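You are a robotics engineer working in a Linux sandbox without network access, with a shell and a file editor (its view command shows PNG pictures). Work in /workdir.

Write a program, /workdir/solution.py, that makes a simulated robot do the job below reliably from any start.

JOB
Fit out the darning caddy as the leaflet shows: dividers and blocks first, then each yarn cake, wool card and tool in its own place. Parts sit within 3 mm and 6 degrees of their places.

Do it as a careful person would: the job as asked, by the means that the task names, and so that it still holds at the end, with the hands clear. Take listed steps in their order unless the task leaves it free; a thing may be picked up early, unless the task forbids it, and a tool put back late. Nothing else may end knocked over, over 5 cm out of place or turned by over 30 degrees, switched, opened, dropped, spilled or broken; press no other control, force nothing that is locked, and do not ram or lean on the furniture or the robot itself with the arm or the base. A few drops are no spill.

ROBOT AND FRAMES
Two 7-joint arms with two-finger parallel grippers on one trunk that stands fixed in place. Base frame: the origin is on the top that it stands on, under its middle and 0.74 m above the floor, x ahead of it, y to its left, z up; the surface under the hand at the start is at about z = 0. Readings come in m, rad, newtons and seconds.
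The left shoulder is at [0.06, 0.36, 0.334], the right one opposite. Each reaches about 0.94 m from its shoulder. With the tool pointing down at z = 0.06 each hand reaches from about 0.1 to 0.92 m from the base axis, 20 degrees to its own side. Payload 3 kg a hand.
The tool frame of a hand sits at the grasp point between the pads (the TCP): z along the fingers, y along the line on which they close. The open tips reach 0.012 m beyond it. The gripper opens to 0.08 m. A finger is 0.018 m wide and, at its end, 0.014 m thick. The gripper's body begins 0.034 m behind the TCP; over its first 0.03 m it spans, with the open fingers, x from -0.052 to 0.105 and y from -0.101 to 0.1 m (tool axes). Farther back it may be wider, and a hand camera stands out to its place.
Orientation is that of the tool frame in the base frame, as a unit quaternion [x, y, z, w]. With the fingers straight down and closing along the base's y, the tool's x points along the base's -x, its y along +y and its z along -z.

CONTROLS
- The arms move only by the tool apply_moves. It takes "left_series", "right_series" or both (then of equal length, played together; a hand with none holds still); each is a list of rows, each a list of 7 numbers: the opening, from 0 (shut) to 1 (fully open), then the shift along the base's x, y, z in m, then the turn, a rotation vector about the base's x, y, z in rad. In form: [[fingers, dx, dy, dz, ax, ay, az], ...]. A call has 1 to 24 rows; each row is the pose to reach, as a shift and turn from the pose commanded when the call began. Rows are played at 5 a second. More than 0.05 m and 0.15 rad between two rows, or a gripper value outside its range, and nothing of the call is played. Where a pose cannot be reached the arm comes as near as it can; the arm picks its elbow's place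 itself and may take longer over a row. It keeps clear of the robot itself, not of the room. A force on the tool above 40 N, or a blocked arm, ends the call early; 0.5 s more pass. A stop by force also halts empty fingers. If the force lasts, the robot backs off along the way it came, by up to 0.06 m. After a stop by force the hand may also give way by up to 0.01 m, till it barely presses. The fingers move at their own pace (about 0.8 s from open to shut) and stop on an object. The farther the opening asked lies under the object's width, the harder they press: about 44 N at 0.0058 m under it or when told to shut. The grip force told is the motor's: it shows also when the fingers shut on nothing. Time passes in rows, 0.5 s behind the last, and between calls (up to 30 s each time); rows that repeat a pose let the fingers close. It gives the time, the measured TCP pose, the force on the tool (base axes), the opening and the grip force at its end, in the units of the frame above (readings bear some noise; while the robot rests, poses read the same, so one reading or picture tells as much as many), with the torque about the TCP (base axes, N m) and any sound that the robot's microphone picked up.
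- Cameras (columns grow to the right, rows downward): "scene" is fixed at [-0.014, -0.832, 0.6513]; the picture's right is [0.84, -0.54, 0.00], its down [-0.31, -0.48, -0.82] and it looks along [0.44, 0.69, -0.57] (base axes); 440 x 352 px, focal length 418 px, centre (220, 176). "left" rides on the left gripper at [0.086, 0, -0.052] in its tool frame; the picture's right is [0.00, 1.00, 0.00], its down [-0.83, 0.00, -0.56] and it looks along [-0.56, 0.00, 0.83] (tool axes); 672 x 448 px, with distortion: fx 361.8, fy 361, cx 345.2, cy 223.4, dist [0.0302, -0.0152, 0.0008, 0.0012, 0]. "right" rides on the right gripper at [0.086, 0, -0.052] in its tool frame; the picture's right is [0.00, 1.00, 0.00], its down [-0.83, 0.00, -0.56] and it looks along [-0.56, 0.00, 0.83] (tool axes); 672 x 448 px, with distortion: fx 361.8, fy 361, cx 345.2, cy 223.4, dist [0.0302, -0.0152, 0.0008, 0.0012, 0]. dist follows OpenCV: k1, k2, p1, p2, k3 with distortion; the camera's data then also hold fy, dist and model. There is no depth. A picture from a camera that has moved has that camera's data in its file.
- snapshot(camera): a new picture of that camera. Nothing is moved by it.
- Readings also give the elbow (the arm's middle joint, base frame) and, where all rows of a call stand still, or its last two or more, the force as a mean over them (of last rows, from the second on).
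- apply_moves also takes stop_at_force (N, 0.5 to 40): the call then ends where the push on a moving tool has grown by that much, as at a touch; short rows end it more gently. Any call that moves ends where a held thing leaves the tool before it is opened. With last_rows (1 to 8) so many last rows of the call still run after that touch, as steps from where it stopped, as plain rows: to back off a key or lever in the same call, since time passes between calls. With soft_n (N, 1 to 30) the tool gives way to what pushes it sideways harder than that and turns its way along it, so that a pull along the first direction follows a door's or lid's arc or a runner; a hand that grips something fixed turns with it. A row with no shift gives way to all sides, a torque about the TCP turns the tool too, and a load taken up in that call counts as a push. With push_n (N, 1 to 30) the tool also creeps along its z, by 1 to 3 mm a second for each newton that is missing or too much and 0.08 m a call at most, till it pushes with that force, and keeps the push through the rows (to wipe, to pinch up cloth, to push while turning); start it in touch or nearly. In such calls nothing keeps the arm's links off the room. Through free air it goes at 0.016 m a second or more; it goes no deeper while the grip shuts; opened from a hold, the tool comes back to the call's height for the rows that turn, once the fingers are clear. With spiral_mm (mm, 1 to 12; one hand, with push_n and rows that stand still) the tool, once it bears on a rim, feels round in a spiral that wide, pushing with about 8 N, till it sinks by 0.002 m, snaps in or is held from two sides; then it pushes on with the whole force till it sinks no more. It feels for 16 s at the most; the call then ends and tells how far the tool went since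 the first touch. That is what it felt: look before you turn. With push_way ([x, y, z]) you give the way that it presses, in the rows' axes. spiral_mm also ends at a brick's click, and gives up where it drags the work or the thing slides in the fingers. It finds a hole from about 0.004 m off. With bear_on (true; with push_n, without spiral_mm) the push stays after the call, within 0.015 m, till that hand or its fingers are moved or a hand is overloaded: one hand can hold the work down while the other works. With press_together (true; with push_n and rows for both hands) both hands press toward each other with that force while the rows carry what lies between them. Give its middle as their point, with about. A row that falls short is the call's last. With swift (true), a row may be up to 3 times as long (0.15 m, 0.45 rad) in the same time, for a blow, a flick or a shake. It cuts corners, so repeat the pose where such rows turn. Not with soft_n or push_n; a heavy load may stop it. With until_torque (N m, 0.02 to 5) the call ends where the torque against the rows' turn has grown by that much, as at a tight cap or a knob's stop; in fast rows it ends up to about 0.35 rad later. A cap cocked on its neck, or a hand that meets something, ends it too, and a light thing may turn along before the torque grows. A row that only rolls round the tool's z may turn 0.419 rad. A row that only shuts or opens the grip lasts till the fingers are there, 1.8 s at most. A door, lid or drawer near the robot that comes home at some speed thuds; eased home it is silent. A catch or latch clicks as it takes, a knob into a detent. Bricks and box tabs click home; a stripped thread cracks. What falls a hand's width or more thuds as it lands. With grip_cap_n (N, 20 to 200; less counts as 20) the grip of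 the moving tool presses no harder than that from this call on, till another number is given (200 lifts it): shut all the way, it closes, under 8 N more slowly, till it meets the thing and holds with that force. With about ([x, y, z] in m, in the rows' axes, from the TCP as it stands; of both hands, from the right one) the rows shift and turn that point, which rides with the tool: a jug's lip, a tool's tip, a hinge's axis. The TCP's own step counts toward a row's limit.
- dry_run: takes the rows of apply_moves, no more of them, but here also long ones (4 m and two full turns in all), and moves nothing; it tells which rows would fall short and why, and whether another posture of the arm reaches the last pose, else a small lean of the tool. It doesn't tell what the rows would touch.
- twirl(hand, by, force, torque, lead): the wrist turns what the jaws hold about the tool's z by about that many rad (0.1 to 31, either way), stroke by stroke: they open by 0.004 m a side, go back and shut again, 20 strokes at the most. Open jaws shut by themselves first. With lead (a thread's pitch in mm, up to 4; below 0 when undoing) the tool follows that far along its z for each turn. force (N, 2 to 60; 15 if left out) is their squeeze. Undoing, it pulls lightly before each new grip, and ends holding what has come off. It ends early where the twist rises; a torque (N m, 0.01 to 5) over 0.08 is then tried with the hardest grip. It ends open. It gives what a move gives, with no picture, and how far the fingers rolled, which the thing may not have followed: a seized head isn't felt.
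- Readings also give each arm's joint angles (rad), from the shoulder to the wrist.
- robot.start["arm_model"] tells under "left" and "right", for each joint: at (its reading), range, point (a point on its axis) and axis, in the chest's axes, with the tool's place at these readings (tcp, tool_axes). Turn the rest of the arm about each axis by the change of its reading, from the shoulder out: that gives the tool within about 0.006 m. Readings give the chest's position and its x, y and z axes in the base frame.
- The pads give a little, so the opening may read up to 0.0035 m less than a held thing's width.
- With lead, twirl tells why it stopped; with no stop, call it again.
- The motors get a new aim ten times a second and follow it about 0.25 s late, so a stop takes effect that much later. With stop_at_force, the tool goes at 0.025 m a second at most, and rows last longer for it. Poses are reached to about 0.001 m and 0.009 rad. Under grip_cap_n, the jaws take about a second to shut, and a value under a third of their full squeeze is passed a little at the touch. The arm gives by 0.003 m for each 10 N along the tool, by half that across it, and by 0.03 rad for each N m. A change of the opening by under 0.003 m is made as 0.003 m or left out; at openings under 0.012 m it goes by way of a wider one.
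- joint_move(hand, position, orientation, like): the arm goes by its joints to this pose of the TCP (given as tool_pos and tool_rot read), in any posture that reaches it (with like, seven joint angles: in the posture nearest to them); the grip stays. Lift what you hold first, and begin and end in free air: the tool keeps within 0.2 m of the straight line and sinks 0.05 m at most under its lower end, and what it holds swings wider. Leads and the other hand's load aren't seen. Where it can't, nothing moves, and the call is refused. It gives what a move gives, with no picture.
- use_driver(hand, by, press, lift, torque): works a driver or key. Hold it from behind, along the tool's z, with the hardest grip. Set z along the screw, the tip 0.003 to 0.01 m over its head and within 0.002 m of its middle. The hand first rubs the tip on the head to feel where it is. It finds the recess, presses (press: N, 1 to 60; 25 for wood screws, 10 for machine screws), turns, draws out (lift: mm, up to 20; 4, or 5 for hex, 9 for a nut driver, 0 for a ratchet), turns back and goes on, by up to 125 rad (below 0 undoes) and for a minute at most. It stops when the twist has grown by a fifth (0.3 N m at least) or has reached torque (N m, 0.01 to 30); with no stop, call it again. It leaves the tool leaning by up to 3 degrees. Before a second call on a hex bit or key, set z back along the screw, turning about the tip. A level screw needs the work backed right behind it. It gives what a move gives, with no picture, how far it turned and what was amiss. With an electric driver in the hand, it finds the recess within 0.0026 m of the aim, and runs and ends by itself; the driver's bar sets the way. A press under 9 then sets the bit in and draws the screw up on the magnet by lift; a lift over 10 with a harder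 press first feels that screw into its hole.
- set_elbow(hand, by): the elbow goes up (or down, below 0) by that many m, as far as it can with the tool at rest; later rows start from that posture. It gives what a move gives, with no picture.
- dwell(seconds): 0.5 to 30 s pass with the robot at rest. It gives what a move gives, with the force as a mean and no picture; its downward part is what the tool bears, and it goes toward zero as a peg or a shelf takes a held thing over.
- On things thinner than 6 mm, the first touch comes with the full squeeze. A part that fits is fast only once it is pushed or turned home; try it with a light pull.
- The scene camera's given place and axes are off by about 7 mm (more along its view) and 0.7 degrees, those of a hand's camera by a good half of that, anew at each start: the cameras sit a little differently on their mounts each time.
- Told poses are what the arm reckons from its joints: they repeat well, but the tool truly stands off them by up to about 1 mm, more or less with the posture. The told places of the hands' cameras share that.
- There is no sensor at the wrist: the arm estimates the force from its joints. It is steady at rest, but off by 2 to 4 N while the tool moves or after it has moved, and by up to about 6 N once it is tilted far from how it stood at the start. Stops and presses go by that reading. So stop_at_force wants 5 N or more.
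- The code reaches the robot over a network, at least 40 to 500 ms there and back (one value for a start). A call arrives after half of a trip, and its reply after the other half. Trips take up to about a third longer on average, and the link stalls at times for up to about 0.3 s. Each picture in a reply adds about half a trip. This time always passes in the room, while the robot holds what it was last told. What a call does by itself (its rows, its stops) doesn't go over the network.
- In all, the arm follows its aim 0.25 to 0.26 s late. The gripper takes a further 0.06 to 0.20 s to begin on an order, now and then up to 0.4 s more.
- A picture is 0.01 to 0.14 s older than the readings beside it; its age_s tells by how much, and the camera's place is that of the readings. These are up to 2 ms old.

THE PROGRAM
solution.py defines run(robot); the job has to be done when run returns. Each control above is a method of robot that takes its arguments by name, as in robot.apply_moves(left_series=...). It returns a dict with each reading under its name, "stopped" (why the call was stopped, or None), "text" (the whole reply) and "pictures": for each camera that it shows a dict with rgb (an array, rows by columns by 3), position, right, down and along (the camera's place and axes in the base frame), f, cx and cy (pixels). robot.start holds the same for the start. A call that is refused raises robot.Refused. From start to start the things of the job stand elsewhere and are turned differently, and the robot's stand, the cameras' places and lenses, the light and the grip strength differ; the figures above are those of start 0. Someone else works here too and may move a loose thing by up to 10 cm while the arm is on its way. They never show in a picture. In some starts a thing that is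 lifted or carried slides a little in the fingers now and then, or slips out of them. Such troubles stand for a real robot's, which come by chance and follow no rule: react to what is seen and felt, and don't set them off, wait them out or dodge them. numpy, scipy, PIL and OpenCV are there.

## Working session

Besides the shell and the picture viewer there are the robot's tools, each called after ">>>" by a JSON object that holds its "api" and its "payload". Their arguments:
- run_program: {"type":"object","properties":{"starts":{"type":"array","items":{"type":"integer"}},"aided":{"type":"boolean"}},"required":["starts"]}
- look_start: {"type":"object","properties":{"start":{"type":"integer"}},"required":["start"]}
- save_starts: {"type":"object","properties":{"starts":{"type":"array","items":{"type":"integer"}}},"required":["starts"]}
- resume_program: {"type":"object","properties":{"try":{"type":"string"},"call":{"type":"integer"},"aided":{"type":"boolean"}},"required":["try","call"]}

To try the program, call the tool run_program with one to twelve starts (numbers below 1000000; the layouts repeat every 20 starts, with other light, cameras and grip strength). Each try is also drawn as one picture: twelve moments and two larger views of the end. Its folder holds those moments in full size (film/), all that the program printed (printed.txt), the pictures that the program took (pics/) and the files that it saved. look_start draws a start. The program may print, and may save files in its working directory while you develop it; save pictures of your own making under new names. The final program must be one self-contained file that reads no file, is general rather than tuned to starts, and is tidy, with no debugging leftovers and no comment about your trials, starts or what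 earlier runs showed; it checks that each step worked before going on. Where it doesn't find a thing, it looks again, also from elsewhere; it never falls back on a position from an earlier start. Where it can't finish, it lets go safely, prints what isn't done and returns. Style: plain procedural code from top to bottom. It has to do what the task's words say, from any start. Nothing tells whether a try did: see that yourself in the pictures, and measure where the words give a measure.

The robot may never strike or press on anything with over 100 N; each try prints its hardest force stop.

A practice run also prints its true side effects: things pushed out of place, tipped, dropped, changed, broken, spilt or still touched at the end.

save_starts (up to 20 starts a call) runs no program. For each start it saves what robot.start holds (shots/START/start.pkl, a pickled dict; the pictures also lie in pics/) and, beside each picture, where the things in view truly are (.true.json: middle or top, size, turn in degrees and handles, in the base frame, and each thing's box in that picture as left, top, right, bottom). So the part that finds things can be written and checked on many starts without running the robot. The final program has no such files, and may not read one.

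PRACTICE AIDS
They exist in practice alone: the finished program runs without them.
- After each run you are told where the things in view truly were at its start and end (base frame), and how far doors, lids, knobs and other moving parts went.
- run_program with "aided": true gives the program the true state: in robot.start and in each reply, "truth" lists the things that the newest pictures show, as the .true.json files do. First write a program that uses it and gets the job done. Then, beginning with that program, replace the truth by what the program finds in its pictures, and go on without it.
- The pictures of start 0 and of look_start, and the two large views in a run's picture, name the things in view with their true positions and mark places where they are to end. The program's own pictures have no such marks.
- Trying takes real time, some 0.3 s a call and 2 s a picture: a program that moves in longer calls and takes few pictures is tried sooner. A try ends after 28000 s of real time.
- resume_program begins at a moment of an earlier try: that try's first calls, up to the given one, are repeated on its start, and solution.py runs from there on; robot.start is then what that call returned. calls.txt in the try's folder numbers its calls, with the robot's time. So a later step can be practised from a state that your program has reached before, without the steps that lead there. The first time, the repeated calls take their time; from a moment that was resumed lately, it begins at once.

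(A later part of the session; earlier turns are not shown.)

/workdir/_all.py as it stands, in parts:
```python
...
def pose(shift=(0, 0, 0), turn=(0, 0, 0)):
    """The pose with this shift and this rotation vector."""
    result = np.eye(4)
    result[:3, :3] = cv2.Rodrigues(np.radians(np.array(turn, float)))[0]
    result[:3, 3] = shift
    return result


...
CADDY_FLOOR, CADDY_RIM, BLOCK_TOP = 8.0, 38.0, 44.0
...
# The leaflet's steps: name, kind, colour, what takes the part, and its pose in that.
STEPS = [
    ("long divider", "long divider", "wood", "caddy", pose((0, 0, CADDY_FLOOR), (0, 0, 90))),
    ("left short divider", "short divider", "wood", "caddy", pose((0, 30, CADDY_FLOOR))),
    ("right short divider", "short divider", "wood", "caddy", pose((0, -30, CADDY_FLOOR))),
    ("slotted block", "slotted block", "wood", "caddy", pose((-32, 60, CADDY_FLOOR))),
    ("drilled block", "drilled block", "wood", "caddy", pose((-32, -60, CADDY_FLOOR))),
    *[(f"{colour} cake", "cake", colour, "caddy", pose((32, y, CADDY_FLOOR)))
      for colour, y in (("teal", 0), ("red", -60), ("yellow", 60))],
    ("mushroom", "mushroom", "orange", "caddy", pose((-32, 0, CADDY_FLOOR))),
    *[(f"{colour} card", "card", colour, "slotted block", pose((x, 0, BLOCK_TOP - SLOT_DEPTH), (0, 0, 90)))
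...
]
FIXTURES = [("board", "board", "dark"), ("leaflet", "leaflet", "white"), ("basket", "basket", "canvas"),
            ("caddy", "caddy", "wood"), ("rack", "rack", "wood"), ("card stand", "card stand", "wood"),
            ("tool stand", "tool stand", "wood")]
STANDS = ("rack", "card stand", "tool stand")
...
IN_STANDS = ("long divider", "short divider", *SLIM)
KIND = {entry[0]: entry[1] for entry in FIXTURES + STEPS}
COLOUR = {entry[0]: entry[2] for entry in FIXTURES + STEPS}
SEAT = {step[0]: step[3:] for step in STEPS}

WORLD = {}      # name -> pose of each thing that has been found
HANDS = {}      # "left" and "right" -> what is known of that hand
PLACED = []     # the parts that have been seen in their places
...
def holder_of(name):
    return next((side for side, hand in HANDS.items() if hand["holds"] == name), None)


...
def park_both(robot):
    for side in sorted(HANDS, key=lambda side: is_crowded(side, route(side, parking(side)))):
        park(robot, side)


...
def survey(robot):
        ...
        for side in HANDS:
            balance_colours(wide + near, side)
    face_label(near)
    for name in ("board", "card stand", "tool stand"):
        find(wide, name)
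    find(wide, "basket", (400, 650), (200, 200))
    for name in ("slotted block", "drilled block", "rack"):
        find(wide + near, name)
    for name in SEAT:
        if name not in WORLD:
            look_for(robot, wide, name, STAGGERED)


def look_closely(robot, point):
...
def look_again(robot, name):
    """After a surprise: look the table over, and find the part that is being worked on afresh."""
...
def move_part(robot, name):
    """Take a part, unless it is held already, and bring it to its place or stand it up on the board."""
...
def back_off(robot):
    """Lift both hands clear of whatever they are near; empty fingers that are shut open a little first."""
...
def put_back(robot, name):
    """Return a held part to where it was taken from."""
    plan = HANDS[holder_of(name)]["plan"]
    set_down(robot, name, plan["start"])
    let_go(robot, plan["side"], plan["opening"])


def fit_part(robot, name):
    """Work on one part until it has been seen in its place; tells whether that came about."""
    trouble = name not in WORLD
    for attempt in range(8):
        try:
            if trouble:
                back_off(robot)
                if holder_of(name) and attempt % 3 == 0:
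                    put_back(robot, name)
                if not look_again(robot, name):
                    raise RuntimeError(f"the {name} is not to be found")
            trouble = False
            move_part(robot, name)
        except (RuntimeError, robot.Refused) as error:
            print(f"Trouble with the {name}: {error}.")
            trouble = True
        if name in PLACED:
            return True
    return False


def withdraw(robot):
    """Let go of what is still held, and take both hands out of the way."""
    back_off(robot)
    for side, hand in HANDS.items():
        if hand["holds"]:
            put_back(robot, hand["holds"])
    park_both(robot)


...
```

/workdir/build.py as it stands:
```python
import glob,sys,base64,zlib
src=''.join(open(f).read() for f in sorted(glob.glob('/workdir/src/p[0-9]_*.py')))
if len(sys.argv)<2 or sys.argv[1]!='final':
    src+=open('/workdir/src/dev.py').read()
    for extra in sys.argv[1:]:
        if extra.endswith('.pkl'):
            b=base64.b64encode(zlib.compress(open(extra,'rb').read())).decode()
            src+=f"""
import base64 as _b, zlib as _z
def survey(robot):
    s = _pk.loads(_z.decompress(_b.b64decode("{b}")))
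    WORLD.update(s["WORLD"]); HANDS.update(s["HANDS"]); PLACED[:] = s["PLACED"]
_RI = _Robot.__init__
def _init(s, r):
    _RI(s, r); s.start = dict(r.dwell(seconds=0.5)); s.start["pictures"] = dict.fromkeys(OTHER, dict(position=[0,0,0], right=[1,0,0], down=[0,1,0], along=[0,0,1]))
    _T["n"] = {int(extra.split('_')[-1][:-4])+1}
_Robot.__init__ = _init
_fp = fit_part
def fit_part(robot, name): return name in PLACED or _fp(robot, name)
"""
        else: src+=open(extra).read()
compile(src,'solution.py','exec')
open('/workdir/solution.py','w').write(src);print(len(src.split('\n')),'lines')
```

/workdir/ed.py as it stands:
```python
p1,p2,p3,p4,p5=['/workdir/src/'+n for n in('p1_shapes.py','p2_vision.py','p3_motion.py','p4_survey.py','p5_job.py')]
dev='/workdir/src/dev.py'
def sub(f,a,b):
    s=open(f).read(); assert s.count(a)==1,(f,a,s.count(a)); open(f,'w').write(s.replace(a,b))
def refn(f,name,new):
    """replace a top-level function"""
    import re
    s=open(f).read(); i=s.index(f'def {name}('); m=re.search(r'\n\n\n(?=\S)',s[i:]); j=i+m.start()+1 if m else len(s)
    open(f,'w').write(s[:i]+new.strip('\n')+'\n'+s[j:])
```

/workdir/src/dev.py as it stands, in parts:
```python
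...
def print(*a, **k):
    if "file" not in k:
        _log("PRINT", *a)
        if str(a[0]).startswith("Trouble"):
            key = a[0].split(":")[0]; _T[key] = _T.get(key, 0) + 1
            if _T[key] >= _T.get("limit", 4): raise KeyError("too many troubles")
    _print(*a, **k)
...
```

```bash
cd /workdir && cp -r src src_bak3 && python3 - <<'E'
from ed import *
refn(p5,'fit_part','''
def empty_hands(robot):
    back_off(robot)
    for hand in HANDS.values():
        if hand["holds"]:
            put_back(robot, hand["holds"])


def fit_part(robot, name):
    """Work on one part until it has been seen in its place; tells whether that came about."""
    trouble = name not in WORLD
    for attempt in range(8):
        try:
            if trouble:
                back_off(robot)
                if holder_of(name) and attempt % 3 == 0:
                    put_back(robot, name)
                if not look_again(robot, name):
                    raise RuntimeError(f"the {name} is not to be found")
            trouble = False
            move_part(robot, name)
        except (RuntimeError, robot.Refused) as error:
            print(f"Trouble with the {name}: {error}.")
            trouble = True
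        if name in PLACED:
            return True
    empty_hands(robot)
    return False
''')
refn(p5,'withdraw','''
def fit_all(robot):
    """Dividers and blocks go in one by one; any later part that cannot be fitted gets another turn at the end."""
    if all(fit_part(robot, step[0]) for step in FITTINGS):
        for name, *_ in CONTENTS * 2:
            if name not in PLACED:
                fit_part(robot, name)
''')
sub(p5,'''        for name in SEAT:
            if not fit_part(robot, name):
                break
        withdraw(robot)
''','''        fit_all(robot)
        park_both(robot)
''')
sub(p1,'''STEPS = [
''','''FITTINGS = [
''')
sub(p1,'''pose((-32, -60, CADDY_FLOOR))),
    *[(f"{colour} cake"''','''pose((-32, -60, CADDY_FLOOR))),
]
CONTENTS = [
    *[(f"{colour} cake"''')
sub(p1,'''KIND = {entry[0]: entry[1] for entry in FIXTURES + STEPS}
COLOUR = {entry[0]: entry[2] for entry in FIXTURES + STEPS}
SEAT = {step[0]: step[3:] for step in STEPS}''','''KIND = {entry[0]: entry[1] for entry in FURNITURE + FITTINGS + CONTENTS}
COLOUR = {entry[0]: entry[2] for entry in FURNITURE + FITTINGS + CONTENTS}
SEAT = {step[0]: step[3:] for step in FITTINGS + CONTENTS}''')
sub(p1,'''FIXTURES = [("board", "board", "dark"), ("leaflet", "leaflet", "white"), ("basket", "basket", "canvas"),
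            ("caddy", "caddy", "wood"), ("rack", "rack", "wood"), ("card stand", "card stand", "wood"),
            ("tool stand", "tool stand", "wood")]''','''FURNITURE = [("board", "board", "dark"), ("leaflet", "leaflet", "white"), ("basket", "basket", "canvas"),
             ("caddy", "caddy", "wood"), ("rack", "rack", "wood"), ("card stand", "card stand", "wood"),
             ("tool stand", "tool stand", "wood")]''')
E
grep -n "FIXTURES\|STEPS" src/*.py *.py | grep -v "^solution\|^_all" | head; cat src/p2_vision.py
```

```text
# ---------------------------------------------------------------- pictures

# For each colour: its hue and how far that may stray, the span of its saturation, and its least chroma.
HUES = {"wood": (31, 14, 0.18, 2, 0.05), "canvas": (43, 7, 0.15, 2, 0.05), "orange": (28, 7, 0.7, 2, 0.28),
        "yellow": (46, 6, 0.52, 2, 0.13), "gold": (39, 6, 0.66, 2, 0.2), "red": (1, 14, 0.54, 2, 0.09),
        "pink": (338, 33, 0.2, 0.64, 0.07), "purple": (283, 28, 0.35, 2, 0.07), "blue": (217, 15, 0.38, 2, 0.09),
        "teal": (179, 18, 0.42, 2, 0.05), "green": (108, 42, 0.33, 2, 0.07), "shaded pink": (345, 15, 0.3, 2, 0.04)}
RANDOM = np.random.default_rng(0)


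def told_camera(picture):
    frame = pose(1000 * np.array(picture["position"]))
    axes = np.column_stack([picture["right"], picture["down"], picture["along"]])
    frame[:3, :3] = Rotation.from_matrix(axes).as_matrix()
    return frame


def make_view(side, picture):
    """A picture freed of its distortion, with its camera and the hands that may be in its way."""
    lens = np.array([[picture["f"], 0, picture["cx"]], [0, picture["fy"], picture["cy"]], [0, 0, 1]])
    rgb = picture["rgb"].astype(np.float32)
    maps = cv2.initUndistortRectifyMap(lens, np.array(picture["dist"]), None, lens, rgb.shape[1::-1],
                                       cv2.CV_32FC1)
    rgb = cv2.remap(rgb, *maps, cv2.INTER_CUBIC, borderMode=cv2.BORDER_REPLICATE)
    told = told_camera(picture)
    own = hand_solids(told @ inverse(HANDS[side]["mount"]), HANDS[side]["opening"], 1.5, "fingers")
    others = [solid for other, hand in HANDS.items() if other != side
              for solid in hand_solids(hand["tool"], hand["opening"], 1.5)]
    return {"side": side, "rgb": cv2.GaussianBlur(np.clip(rgb, 0, 255), (0, 0), 0.7), "lens": lens,
            "told": told, "error": np.eye(4), "hands": own + others, "colours": {}}


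def camera_of(view):
    return view["told"] @ HANDS[view["side"]]["fix"] @ view["error"]


def project(view, points):
    """Pixels and depths of points."""
    local = carry(inverse(camera_of(view)), points) @ view["lens"].T
    depth = np.maximum(local[..., 2], 1)
    return local[..., :2] / depth[..., None], depth


def framed(view, pixels, margin=5):
    return np.all((pixels > margin) & (pixels < np.array(view["rgb"].shape[1::-1]) - margin), axis=-1)


def sample(image, pixels, method=cv2.INTER_LINEAR):
    return cv2.remap(image, pixels.astype(np.float32), None, method, borderMode=cv2.BORDER_REPLICATE)


def ramp(values, low, high):
    return np.clip((values - low) / (high - low), 0, 1)


def colour_map(view, colour):
    """How well each pixel agrees with a colour, from 0 to 1."""
    if colour not in view["colours"]:
        balanced = cv2.GaussianBlur(view["rgb"], (0, 0), 0.6) * HANDS[view["side"]]["gains"] / 255
        hue, saturation, value = cv2.split(cv2.cvtColor(balanced.astype(np.float32), cv2.COLOR_RGB2HSV))
        if colour == "dark":
            result = ramp(saturation * value, 0.12, 0.07) * ramp(value, 0.6, 0.45)
        elif colour == "white":
            result = (ramp(saturation + 0.35 * value, 0.64, 0.5)
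                      * (0.6 * ramp(value, 0.12, 0.24) + 0.4 * ramp(value, 0.3, 0.55)))
        else:
            middle, stray, least, most, chroma = HUES[colour]
            result = (ramp(np.abs(wrapped(hue - middle)), 1.3 * stray, 0.7 * stray)
                      * ramp(saturation, least - 0.06, least + 0.06) * ramp(saturation, most + 0.06, most - 0.06)
                      * ramp(saturation * value, 0.7 * chroma, 1.2 * chroma))
        if f"shaded {colour}" in HUES:
            result = np.maximum(result, colour_map(view, f"shaded {colour}"))
        view["colours"][colour] = np.rint(255 * result).astype(np.uint8)
    return view["colours"][colour] / np.float32(255)


# ---------------------------------------------------------------- what hides what

def solids_of(name, frame=None):
    frame = WORLD[name] if frame is None else frame
    return [(frame @ pose(middle), half, is_round) for middle, half, is_round in shape_of(name)["solids"]]


def hull_of(name):
    """The box round a thing, as a solid."""
    return WORLD[name] @ pose(shape_of(name)["middle"]), shape_of(name)["half"], False


def hand_solids(tool, opening, margin=0.0, part="all"):
    boxes = hand_boxes(opening)[-6 if part == "fingers" else 0:]
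    return [(tool @ pose(corners.mean(axis=0)), np.ptp(corners, axis=0) / 2 + margin, False)
            for corners in boxes]


def crossings(eye, points, solid):
    """How far along the way from the eye to each point the solid begins and ends, from 0 to 1."""
    frame, half, is_round = solid
    start = (eye - frame[:3, 3]) @ frame[:3, :3]
    run = (points - eye) @ frame[:3, :3] + 1e-9
    first, second = (-half - start) / run, (half - start) / run
    near, far = np.minimum(first, second).max(axis=1), np.maximum(first, second).min(axis=1)
    if is_round:
        square = np.sum(run[:, :2] ** 2, axis=1)
        closest = -(run[:, :2] @ start[:2]) / square
        chord = np.sqrt(np.maximum(closest ** 2 - (start[:2] @ start[:2] - half[0] ** 2) / square, 0))
        near, far = np.maximum(near, closest - chord), np.minimum(far, closest + chord)
    return np.maximum(near, 0), far


def in_sight(eye, points, name, hands):
    """Which points of a thing neither its own parts, nor other things, nor the hands hide."""
    clear = np.ones(len(points), bool)
    if len(points) == 0:
        return clear
    distance = length(points - eye)
    axis = unit(points.mean(axis=0) - eye)
    cone = np.arccos(np.clip(unit(points - eye) @ axis, -1, 1).min())
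    solids = [(solid, other == name) for other in WORLD for solid in solids_of(other)]
    for solid, own in solids + [(solid, False) for solid in hands]:
        toward, size = solid[0][:3, 3] - eye, length(solid[1])
        if np.radians(angle_between(toward, axis)) - np.arcsin(min(1, size / length(toward))) < cone:
            near, far = crossings(eye, points, solid)
            blocked = (np.minimum(far, 1) - near) * distance > (0.2 if own else 1.0)
            clear &= ~(blocked & ((far < 1 - 0.5 / distance) | (not own)))
    return clear


# ---------------------------------------------------------------- fitting shapes to edges

def seen_edges(view, name):
    """The edge samples of a thing that a view should show, or None."""
    frame, edges = WORLD[name], shape_of(name)["edges"]
    eye = camera_of(view)[:3, 3]
    sight = carry(inverse(frame), eye) - edges[:, :3]
    facing = np.einsum("nij,nj->ni", edges[:, 6:12].reshape(-1, 2, 3), unit(sight))
    widths = np.where(facing > 0, edges[:, 12:14] * facing * view["lens"][0, 0] / length(sight)[:, None], 99)
    widths = widths.min(axis=1)
    outline = (facing[:, 0] > 0) != (facing[:, 1] > 0)
    crease = (facing > 0).all(axis=1) & (edges[:, 14] == 0) & (widths > 2.5)
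    points = carry(frame, edges[:, :3])
    pixels, depth = project(view, points)
    steep = np.abs(np.sum(unit(sight) * edges[:, 3:6], axis=1)) < 0.97
    keep = np.flatnonzero((outline | crease) & steep & framed(view, pixels) & (depth > 40))
    keep = keep[in_sight(eye, points[keep], name, view["hands"])]
    if len(keep) < 4:
        return None
    edges, points, pixels, depth = edges[keep], points[keep], pixels[keep], depth[keep]
    along = unit(project(view, points + 0.1 * edges[:, 3:6] @ frame[:3, :3].T)[0] - pixels)
    across = along[:, ::-1] * (-1, 1)
    lens = view["lens"] @ camera_of(view)[:3, :3].T
    pull = (across @ lens[:2] - np.sum(across * pixels, axis=1)[:, None] * lens[2]) / depth[:, None]
    outward = (edges[:, 6:9] + edges[:, 9:12]) @ frame[:3, :3].T
    sign = np.where(np.sum(pull * outward, axis=1) < 0, -1, 1)[:, None]
    blurred = outline[keep] & (edges[:, 14] == 0) & (widths[keep] > 0.6) & (widths[keep] < 2.5)
    return {"points": points, "pixels": pixels, "along": along, "across": sign * across, "pull": sign * pull,
            "outline": outline[keep], "weight": np.where(blurred, 0.3, 1.0)}


def edge_profiles(view, name, seen, reach):
    """Offsets across the edges in pixels, the contrast there, and how well the colours fit an edge."""
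    offsets = np.arange(-reach - 2, reach + 2.25, 0.5)
    line = seen["pixels"][:, None] + offsets[:, None] * seen["across"][:, None]
    rgb = np.mean([sample(view["rgb"], line + shift * seen["along"][:, None], cv2.INTER_CUBIC)
                   for shift in (-1.2, 0, 1.2)], axis=0)
    contrast = length(rgb[:, 5:-3] - rgb[:, 3:-5])
    agrees = sample(colour_map(view, COLOUR[name]), line)
    inside, outside = agrees[:, :-8], agrees[:, 8:]
    if COLOUR[name] == "wood":
        fits = 0.3 + 0.7 * np.where(seen["outline"][:, None], inside, np.maximum(inside, outside))
    else:
        fits = np.where(seen["outline"][:, None], 0.15 + 0.85 * ramp(inside - outside, 0, 0.6),
                        0.5 * np.minimum(inside, outside))
    return offsets[4:-4], contrast, fits


def edge_evidence(contrast, fits):
    """High only on the crests of the contrast."""
    crest = contrast / (ndimage.maximum_filter1d(contrast, 7, axis=1) + 0.5)
    return fits * crest ** 2 * contrast ** 2 / (contrast ** 2 + 25)


def edge_offsets(view, name, seen, reach):
    """Where the picture shows each edge, and how far that can be trusted."""
    offsets, contrast, fits = edge_profiles(view, name, seen, reach)
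    before, at, after = contrast[:, :-2], contrast[:, 1:-1], contrast[:, 2:]
    merit = ((at >= before) & (at > after)) * np.sqrt(at) * fits[:, 1:-1]
    best = np.arange(len(at)), np.argmax(merit * np.exp(-1.4 * (offsets[1:-1] / reach) ** 2), axis=1)
    shift = 0.25 * (before - after)[best] / np.minimum((before - 2 * at + after)[best], -1e-6)
    trust = (merit[best] > 0) * ramp(at[best], 2.5, 14) * fits[:, 1:-1][best] * seen["weight"]
    return offsets[1:-1][best[1]] + np.clip(shift, -0.3, 0.3), trust


def leverage(seen, frame):
    """How many pixels each edge moves for each mm and degree that it moves in a frame."""
    moment = np.cross(seen["points"] - frame[:3, 3], seen["pull"]) * np.pi / 180
    return np.hstack([seen["pull"] @ frame[:3, :3], moment @ frame[:3, :3]])


def carrier_of(part):
    """The caddy, block or stand in which a part sits, if any."""
    if part in PLACED:
        return SEAT[part][0]
    if part in WORLD and not holder_of(part) and WORLD[part][2, 2] > 0.97:
        return next((home for home in homes_of(part) if distances(WORLD[part][None, :3, 3], solids_of(home)) < 0), None)
    return None


def with_riders(name):
    """A thing and all that sits in it."""
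    carries = name not in SEAT or "block" in name
    return [name] + [rider for part in SEAT if carries and carrier_of(part) == name for rider in with_riders(part)]


def frame_of(name):
    """The frame in which a thing's play is given: the tool's if it is held, else level at its middle."""
    if holder_of(name):
        return HANDS[holder_of(name)]["tool"]
    return pose(middle_of(name)) @ spun(bearing(WORLD[name][:3, 0]))


def nudge(name, frame, change):
    motion = frame @ pose(change[:3], change[3:]) @ inverse(frame)
    for rider in with_riders(name):
        WORLD[rider] = motion @ WORLD[rider]


def rough_fit(views, name, play):
    """Breed poses within the play from those that match best, and keep the very best."""
    frame, total, play = frame_of(name), np.zeros(6), np.array(play, float)
    for share in (1, 0.3):
        tables = []
        for view, rider in itertools.product(views, with_riders(name)):
            seen = seen_edges(view, rider)
            if seen:
                seen = {key: value[::1 + len(value) // 200] for key, value in seen.items()}
                levers = leverage(seen, frame)
                spread = np.sqrt(np.mean(np.sum((levers * play * share) ** 2, axis=1)))
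                reach = int(np.clip(3.5 * spread, 4, 70))
                evidence = edge_evidence(*edge_profiles(view, rider, seen, reach)[1:]) * seen["weight"][:, None]
                evidence = ndimage.gaussian_filter1d(evidence, max(1, spread / 3), axis=1)
                evidence[:, [0, -1]] = 0
                tables.append((levers, reach, evidence))
        if not tables:
            return
        best = np.zeros((1, 6))
        for _ in range(9):
            jumps = RANDOM.normal(size=(250, 6)) * (RANDOM.random((250, 6)) < 0.45)
            jumps *= play * share * RANDOM.choice((0.15, 0.4, 1, 1.5), (250, 1))
            trials = np.vstack([best, RANDOM.choice(best, 250) + jumps])
            merit = sum(evidence[np.arange(len(evidence)),
                                 np.clip(2 * (trials @ levers.T + reach) + 0.5, 0, 4 * reach).astype(int)].sum(axis=1)
                        for levers, reach, evidence in tables)
            merit = merit * np.exp(-0.02 * np.sum(((total + trials) / play) ** 2, axis=1))
            best = trials[np.argsort(-merit)[:15]]
        nudge(name, frame, best[0])
        total += best[0]


def fit(views, plays, exact=("left", "right"), reaches=(4, 3, 2, 2), calibrate=False):
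    """Fit the poses of things, each within its play, and the small errors of the views together.

    The views of the sides named as exact stay as they are. Calibrating also fits the cameras' mounts.
    """
    views_play = (0.4, 0.4, 0.4, 0.07, 0.07, 0.07) if calibrate else (1, 1, 1, 0.15, 0.15, 0.15)
    sigmas = {**plays, **{index: views_play for index, view in enumerate(views) if view["side"] not in exact},
              **{view["side"]: (4, 4, 4, 0.5, 0.5, 0.5) for view in views if calibrate}}
    columns = {key: slice(6 * index, 6 * index + 6) for index, key in enumerate(sigmas)}
    stiffness = 6 / np.concatenate(list(sigmas.values())) ** 2
    frames = {name: frame_of(name) for name in plays}
    names = dict.fromkeys(rider for name in plays for rider in with_riders(name))
    total = np.zeros(len(stiffness))
    for key in columns.keys() - plays.keys():
        error = HANDS[key]["fix"] if key in HANDS else views[key]["error"]
        total[columns[key]] = *error[:3, 3], *turn_of(error)
    riders = {name: with_riders(name) for name in plays}
    for reach in reaches:
        rows, offsets, trusts = [np.zeros((0, len(total)))], [[]], [[]]
        for (index, view), name in itertools.product(enumerate(views), names):
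            seen = seen_edges(view, name)
            if seen:
                row = np.zeros((len(seen["points"]), len(total)))
                for key in columns.keys() & {index, view["side"]}:
                    row[:, columns[key]] = -leverage(seen, camera_of(view))
                for key in plays:
                    if name in riders[key]:
                        row[:, columns[key]] = leverage(seen, frames[key])
                offset, trust = edge_offsets(view, name, seen, reach)
                rows, offsets, trusts = rows + [row], offsets + [offset], trusts + [trust]
        rows, offsets, trusts = np.vstack(rows), np.concatenate(offsets), np.concatenate(trusts)
        change = np.zeros(len(total))
        for tolerance in np.geomspace(reach / 2, max(0.45, reach / 7), 6):
            weighted = rows.T * (trusts / (1 + ((offsets - rows @ change) / tolerance) ** 2))
            change = np.linalg.solve(weighted @ rows + np.diag(stiffness), weighted @ offsets - stiffness * total)
        total += change
        for key, span in columns.items():
            step = pose(*change[span].reshape(2, 3))
            if key in plays:
                nudge(key, frames[key], change[span])
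            elif key in HANDS:
                HANDS[key]["fix"] = HANDS[key]["fix"] @ step
            else:
                views[key]["error"] = views[key]["error"] @ step


def blame_view(view, name, known):
    """Put down to the view how a thing seems to have moved, and go back to what was known of the world."""
    camera = camera_of(view)
    view["error"] = view["error"] @ inverse(camera) @ known[name] @ inverse(WORLD[name]) @ camera
    WORLD.update(known)


def seen_skin(view, name):
    """The pixels at which a view should show the surface of a thing."""
    skin = shape_of(name)["skin"]
    skin = skin[::1 + len(skin) // 500]
    eye, points = camera_of(view)[:3, 3], carry(WORLD[name], skin[:, :3])
    pixels, depth = project(view, points)
    facing = np.sum(unit(eye - points) * (skin[:, 3:] @ WORLD[name][:3, :3].T), axis=1) > 0.3
    keep = np.flatnonzero(facing & framed(view, pixels) & (depth > 40))
    return pixels[keep[in_sight(eye, points[keep], name, view["hands"])]]


def balance_colours(views, side):
    """Take out a camera's colour cast, going by the paper of the leaflet."""
    views = [view for view in views if view["side"] == side]
    colours = np.vstack([np.zeros((0, 3))] + [sample(view["rgb"], pixels[None])[0] for view in views
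                                              for pixels in [seen_skin(view, "leaflet")] if len(pixels)])
    colours = colours[(colours.max(axis=1) < 250) & (colours.min(axis=1) > 0.65 * colours.max(axis=1) + 10)]
    if len(colours) > 15:
        HANDS[side]["gains"] = 1 / np.median(colours / colours.mean(axis=1, keepdims=True), axis=0)
    for view in views:
        view["colours"].clear()


def support(views, name):
    """How well the views bear out a thing in its pose, from 0 to 1."""
    edges, skin = [np.zeros(8)], [np.zeros(2)]
    for view in views:
        seen, pixels = seen_edges(view, name), seen_skin(view, name)
        if seen and len(pixels):
            evidence = edge_evidence(*edge_profiles(view, name, seen, 3)[1:])[:, 4:9].max(axis=1)
            edges.append(evidence if COLOUR[name] == "wood" else evidence[seen["outline"]])
            skin.append(sample(colour_map(view, COLOUR[name]), pixels[None])[0])
    return np.concatenate(edges).mean() * min(1, 1.3 * np.concatenate(skin).mean())


# ---------------------------------------------------------------- searching

CELL = 3.0      # mm for each pixel of the maps that are searched
SURE = 0.25     # the support from which a thing counts as seen


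def edge_field(view):
    """Edge strength with twice the edge's direction in the base frame as its phase, and where it counts."""
    if "field" not in view:
        slope = cv2.Sobel(view["rgb"], -1, 1, 0, scale=0.125) + 1j * cv2.Sobel(view["rgb"], -1, 0, 1, scale=0.125)
        field = np.sum(slope ** 2, axis=2)
        camera = camera_of(view)
        field = np.conj(field) * np.exp(2j * np.radians(bearing(camera[:3, 0]))) / (np.abs(field) + 60)
        free = np.ones(field.shape, np.float32)
        for frame, half, _ in view["hands"]:
            pixels, depth = project(view, carry(frame, half * lattice(*[(-1, 1)] * 3)))
            if depth.min() > 10:
                cv2.fillConvexPoly(free, cv2.convexHull(pixels.astype(np.int32)), 0)
        field = cv2.GaussianBlur(np.dstack([field.real, field.imag]).astype(np.float32), (0, 0), 2)
        view["field"] = np.dstack([field * free[..., None], free])
    return view["field"]


def level_map(views, colour, corner, size, height):
    """Edges and colour that the views show, on average, in a level plane."""
    total = np.zeros((*size, 4), np.float32)
    plane = np.array([[0, CELL, corner[0]], [CELL, 0, corner[1]], [0, 0, height], [0, 0, 1]])
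    for view in views:
        field = edge_field(view)
        image = np.dstack([field, colour_map(view, colour) * field[..., 2]])
        total += cv2.warpPerspective(image, view["lens"] @ inverse(camera_of(view))[:3] @ plane,
                                     tuple(size[::-1]), flags=cv2.INTER_LINEAR | cv2.WARP_INVERSE_MAP)
    total /= np.maximum(total[..., 2:3], 1)
    return [np.ascontiguousarray(total[..., index]) for index in (0, 1, 3)]


def likely_poses(views, name, rests, middle, span, count):
    """The poses near a point in which a thing, resting in one of the given ways, matches best."""
    shape = shape_of(name)
    rim = int(length(shape["half"]) / CELL) + 4
    inner = (2 * np.asarray(span) / CELL).astype(int) + 1
    corner, levels = np.asarray(middle)[:2] - span, {}

    def window(point):
        level = round(point[2] / 4)
        if level not in levels:
            levels[level] = level_map(views, COLOUR[name], corner - rim * CELL, inner + 2 * rim, 4 * level)
        x, y = np.rint(point[:2] / CELL).astype(int) + rim
        return [image[x:x + inner[0], y:y + inner[1]] for image in levels[level]]

    best, chosen = np.full(inner, -1.0), np.zeros(inner, int)
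    for index, rest in enumerate(rests):
        edges, skin = shape["edges"], shape["skin"]
        rises = edges[:, 6:12].reshape(-1, 2, 3) @ rest[2, :3]
        edges = edges[(rises.max(axis=1) > 0.05) & ((rises.min(axis=1) < 0.05) | (edges[:, 14] == 0))
                      & (carry(rest, edges[:, :3])[:, 2] < 130)]
        skin = skin[(skin[:, 3:] @ rest[2, :3] > -0.1) & (carry(rest, skin[:, :3])[:, 2] < 130)]
        edges, skin = (rows[RANDOM.permutation(len(rows))[:most]] for rows, most in ((edges, 140), (skin, 50)))
        lines, fill = np.zeros(inner, np.float32), np.zeros(inner, np.float32)
        for point, along in zip(carry(rest, edges[:, :3]), edges[:, 3:6] @ rest[:3, :3].T):
            real, imaginary, _ = window(point)
            lines -= np.float32(along[0] ** 2 - along[1] ** 2) * real + np.float32(2 * along[0] * along[1]) * imaginary
        for point in carry(rest, skin[:, :3]):
            fill += window(point)[2]
        merit = (lines / len(edges) + 0.03) * fill / len(skin)
        if COLOUR[name] != "wood":
            radius = length(carry(rest, shape["cloud"])[:, :2]).max() + 2 * CELL
            ring = [window(carry(rest, shape["middle"]) + radius * heading(angle))[2] for angle in range(0, 360, 30)]
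            merit += 0.3 * (fill / len(skin) - np.mean(ring, axis=0))
        chosen[merit > best] = index
        best = np.maximum(best, merit)
    peaks = np.argwhere((best == ndimage.maximum_filter(best, 7)) & (best > max(0.02, 0.3 * best.max())))
    peaks = peaks[np.argsort(-best[tuple(peaks.T)])]
    poses = (pose((*(corner + CELL * peak), 0)) @ rests[chosen[tuple(peak)]] for peak in peaks)
    return list(itertools.islice((frame for frame in poses if plausible(name, frame)), count))


def plausible(name, frame):
    """The core of a thing lies in no other thing, but for its foot in a slot or hole. A tool cannot stand free."""
    shape, props = shape_of(name), []
    if homes_of(name) and frame[2, 2] > 0.9:
        props = [prop for prop in (*homes_of(name), SEAT[name][0]) if prop in WORLD and prop != "caddy"]
        solids = [solid for prop in props for solid in solids_of(prop)]
        if KIND[name] in ROUND and distances(frame[None, :3, 3], solids)[0] > 3:
            return False
        asides = [carry(inverse(WORLD[home]), frame[:3, 3]) for home in homes_of(name) if home != "rack"]
        if any(5 < abs(x) < 30 and abs(y) < 96 and z < 20 for x, y, z in asides):
            return False
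    core = np.maximum(shape["half"] - 6, 0)
    points = carry(frame, np.clip(shape["cloud"][::5], shape["middle"] - core, shape["middle"] + core))
    rooms = [solids_of(other) if name in SEAT else [hull_of(other)]
             for other in WORLD if other not in (name, "board", *props)]
    return name == "board" or not any(np.mean(distances(points, solids) < 0) > 0.2 for solids in rooms)


def distances(points, solids):
    """From each point to the nearest of the solids; below 0 inside."""
    result = np.full(points.shape[:-1], 1e3)
    for frame, half, is_round in solids:
        local = np.abs((points - frame[:3, 3]) @ frame[:3, :3])
        if is_round:
            local[..., 0], local[..., 1] = length(local[..., :2]), 0
        beyond = local - half
        result = np.minimum(result, length(np.maximum(beyond, 0)) + np.minimum(beyond.max(axis=-1), 0))
    return result


def resting(name, tilts, floors, yaws=None):
    """The poses over the origin in which a thing lies on a floor, tipped by one of the tilts."""
    shape, rests = shape_of(name), []
    for tilt, floor in itertools.product(tilts, floors):
        tipped = pose(turn=tilt) @ pose(-shape["middle"])
        tipped = raised(tipped, floor - carry(tipped, shape["cloud"])[:, 2].min())
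        step = np.clip(300 / length(carry(tipped, shape["cloud"])[:, :2]).max(), 3, 15)
        if KIND[name] in ROUND and not any(tilt):
            turns = [0]
        else:
            turns = np.arange(0, 360, step) if any(tilt) else np.arange(-90, 90, step)
        rests += [spun(yaw) @ tipped for yaw in (turns if yaws is None else yaws)]
    return rests


def edge_keys(view, names):
    """The edge samples that a view should show of things, each as its pixel and its direction."""
    keys = [np.zeros((0, 4))]
    for seen in filter(None, (seen_edges(view, name) for name in names)):
        x, y = seen["along"].T
        keys.append(np.column_stack([seen["pixels"], 6 * (x * x - y * y), 12 * x * y]))
    return np.vstack(keys)


def novelty(views, name, claims):
    """1 for a thing with edges of its own, 0 for one that borrows those which other things have claimed."""
    own = [claim.query(edge_keys(view, [name]))[0] > 3.5 for view, claim in zip(views, claims)]
    return ramp(np.mean(np.concatenate([[True], *own])), 0.4, 0.75)


def refine(views, name, play):
    rough_fit(views, name, play)
    fit(views, {name: play})
    return support(views, name)


def polish(views, name, play):
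    """Refine a pose again and again while its support grows; gives that support."""
    score, gain = support(views, name) * plausible(name, WORLD[name]), 1
    while gain > 0.015:
        known = dict(WORLD)
        gain = refine(views, name, play) * plausible(name, WORLD[name]) - score
        if gain < 0:
            WORLD.update(known)
        score += max(gain, 0)
    return score


def best_of(views, name, frames, play, claims):
    """Refine each of the poses, polish the few best, and keep the very best; gives its support."""
    for method, count in ((refine, 3), (polish, 1)):
        results = []
        for frame in frames:
            WORLD[name] = frame
            score = method(views, name, play) * plausible(name, WORLD[name]) * novelty(views, name, claims)
            results.append((score, WORLD[name]))
        results.sort(key=lambda result: -result[0])
        frames = [frame for score, frame in results[:count] if score >= 0.7 * results[0][0]]
    score, WORLD[name] = results[0]
    return score


def locate(views, name, families, middle, span, play, least):
    """Search round a point for a thing that rests in one of the families of poses.

    Gives its support; if that is under the least asked for, it gives 0 and the world model stays as it was.
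    """
    before = {rider: WORLD.pop(rider) for rider in with_riders(name) if rider in WORLD}
    placed, PLACED[:] = PLACED[:], [part for part in PLACED if part not in before]
    count = 3 if name in SEAT else 8
    frames = [frame for rests in families for frame in likely_poses(views, name, rests, middle, span, count)]
    frames += [before[name]] if name in before and name in SEAT else []
    rivals = [other for other in WORLD if other not in homes_of(name)
              and (COLOUR[other] == COLOUR[name] or other in ("board", "basket", "leaflet"))]
    claims = [spatial.KDTree(edge_keys(view, rivals)) for view in views]
    score = best_of(views, name, frames, play, claims) if frames else 0
    if score and KIND[name] in ("drilled block", "cake"):
        turns = [turned(WORLD[name], yaw * UP, middle_of(name)) for yaw in (0, 90, 180, 270)]
        score = best_of(views, name, turns, np.multiply(play, 0.6), claims)
    found, PLACED[:] = WORLD.pop(name, None), placed
    WORLD.update(before)
    if score < least:
        return 0
    if name == "caddy" and name in before and found[:3, 0] @ before[name][:3, 0] < 0:
        found = found @ spun(180)
    WORLD.update({rider: found @ inverse(before[name]) @ frame for rider, frame in before.items()})
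    WORLD[name] = found
    return score
```

```bash
cd /workdir && python3 build.py && cat fin.py
```

```text
2052 lines
"""top-down rectified crops of the finished caddy, from the last views of runs"""
import sys
from lib import *
ims=[]
for run in sys.argv[1:]:
    V,M=stream(run); setstate(M[-1] if isinstance(M,list) else M[max(M)])
    ids=sorted(V) if isinstance(V,dict) else range(len(V))
    best=None
    for i in list(ids)[-4:]:
        v=unpack(V[i]); n=sum(len(seen_skin(v,p)) for p in SEAT if 'card' in p or 'cake' in p)
        if best is None or n>best[0]: best=(n,v)
    v=best[1]
    g=lattice(np.arange(100,-100,-0.7),np.arange(120,-120,-0.7),[55]); px=project(v,carry(WORLD['caddy'],g))[0].reshape(286,343,2)
    im=sample(v['rgb'],px).clip(0,255); im=(255*(im/max(im.max(),1))**0.7).astype(np.uint8).copy()
    cv2.putText(im,run,(4,14),0,0.5,(255,255,255),1); ims.append(im)
while len(ims)%4: ims.append(ims[0]*0)
cv2.imwrite('v/a.png',np.vstack([np.hstack(ims[i:i+4]) for i in range(0,len(ims),4)])[...,::-1])
```

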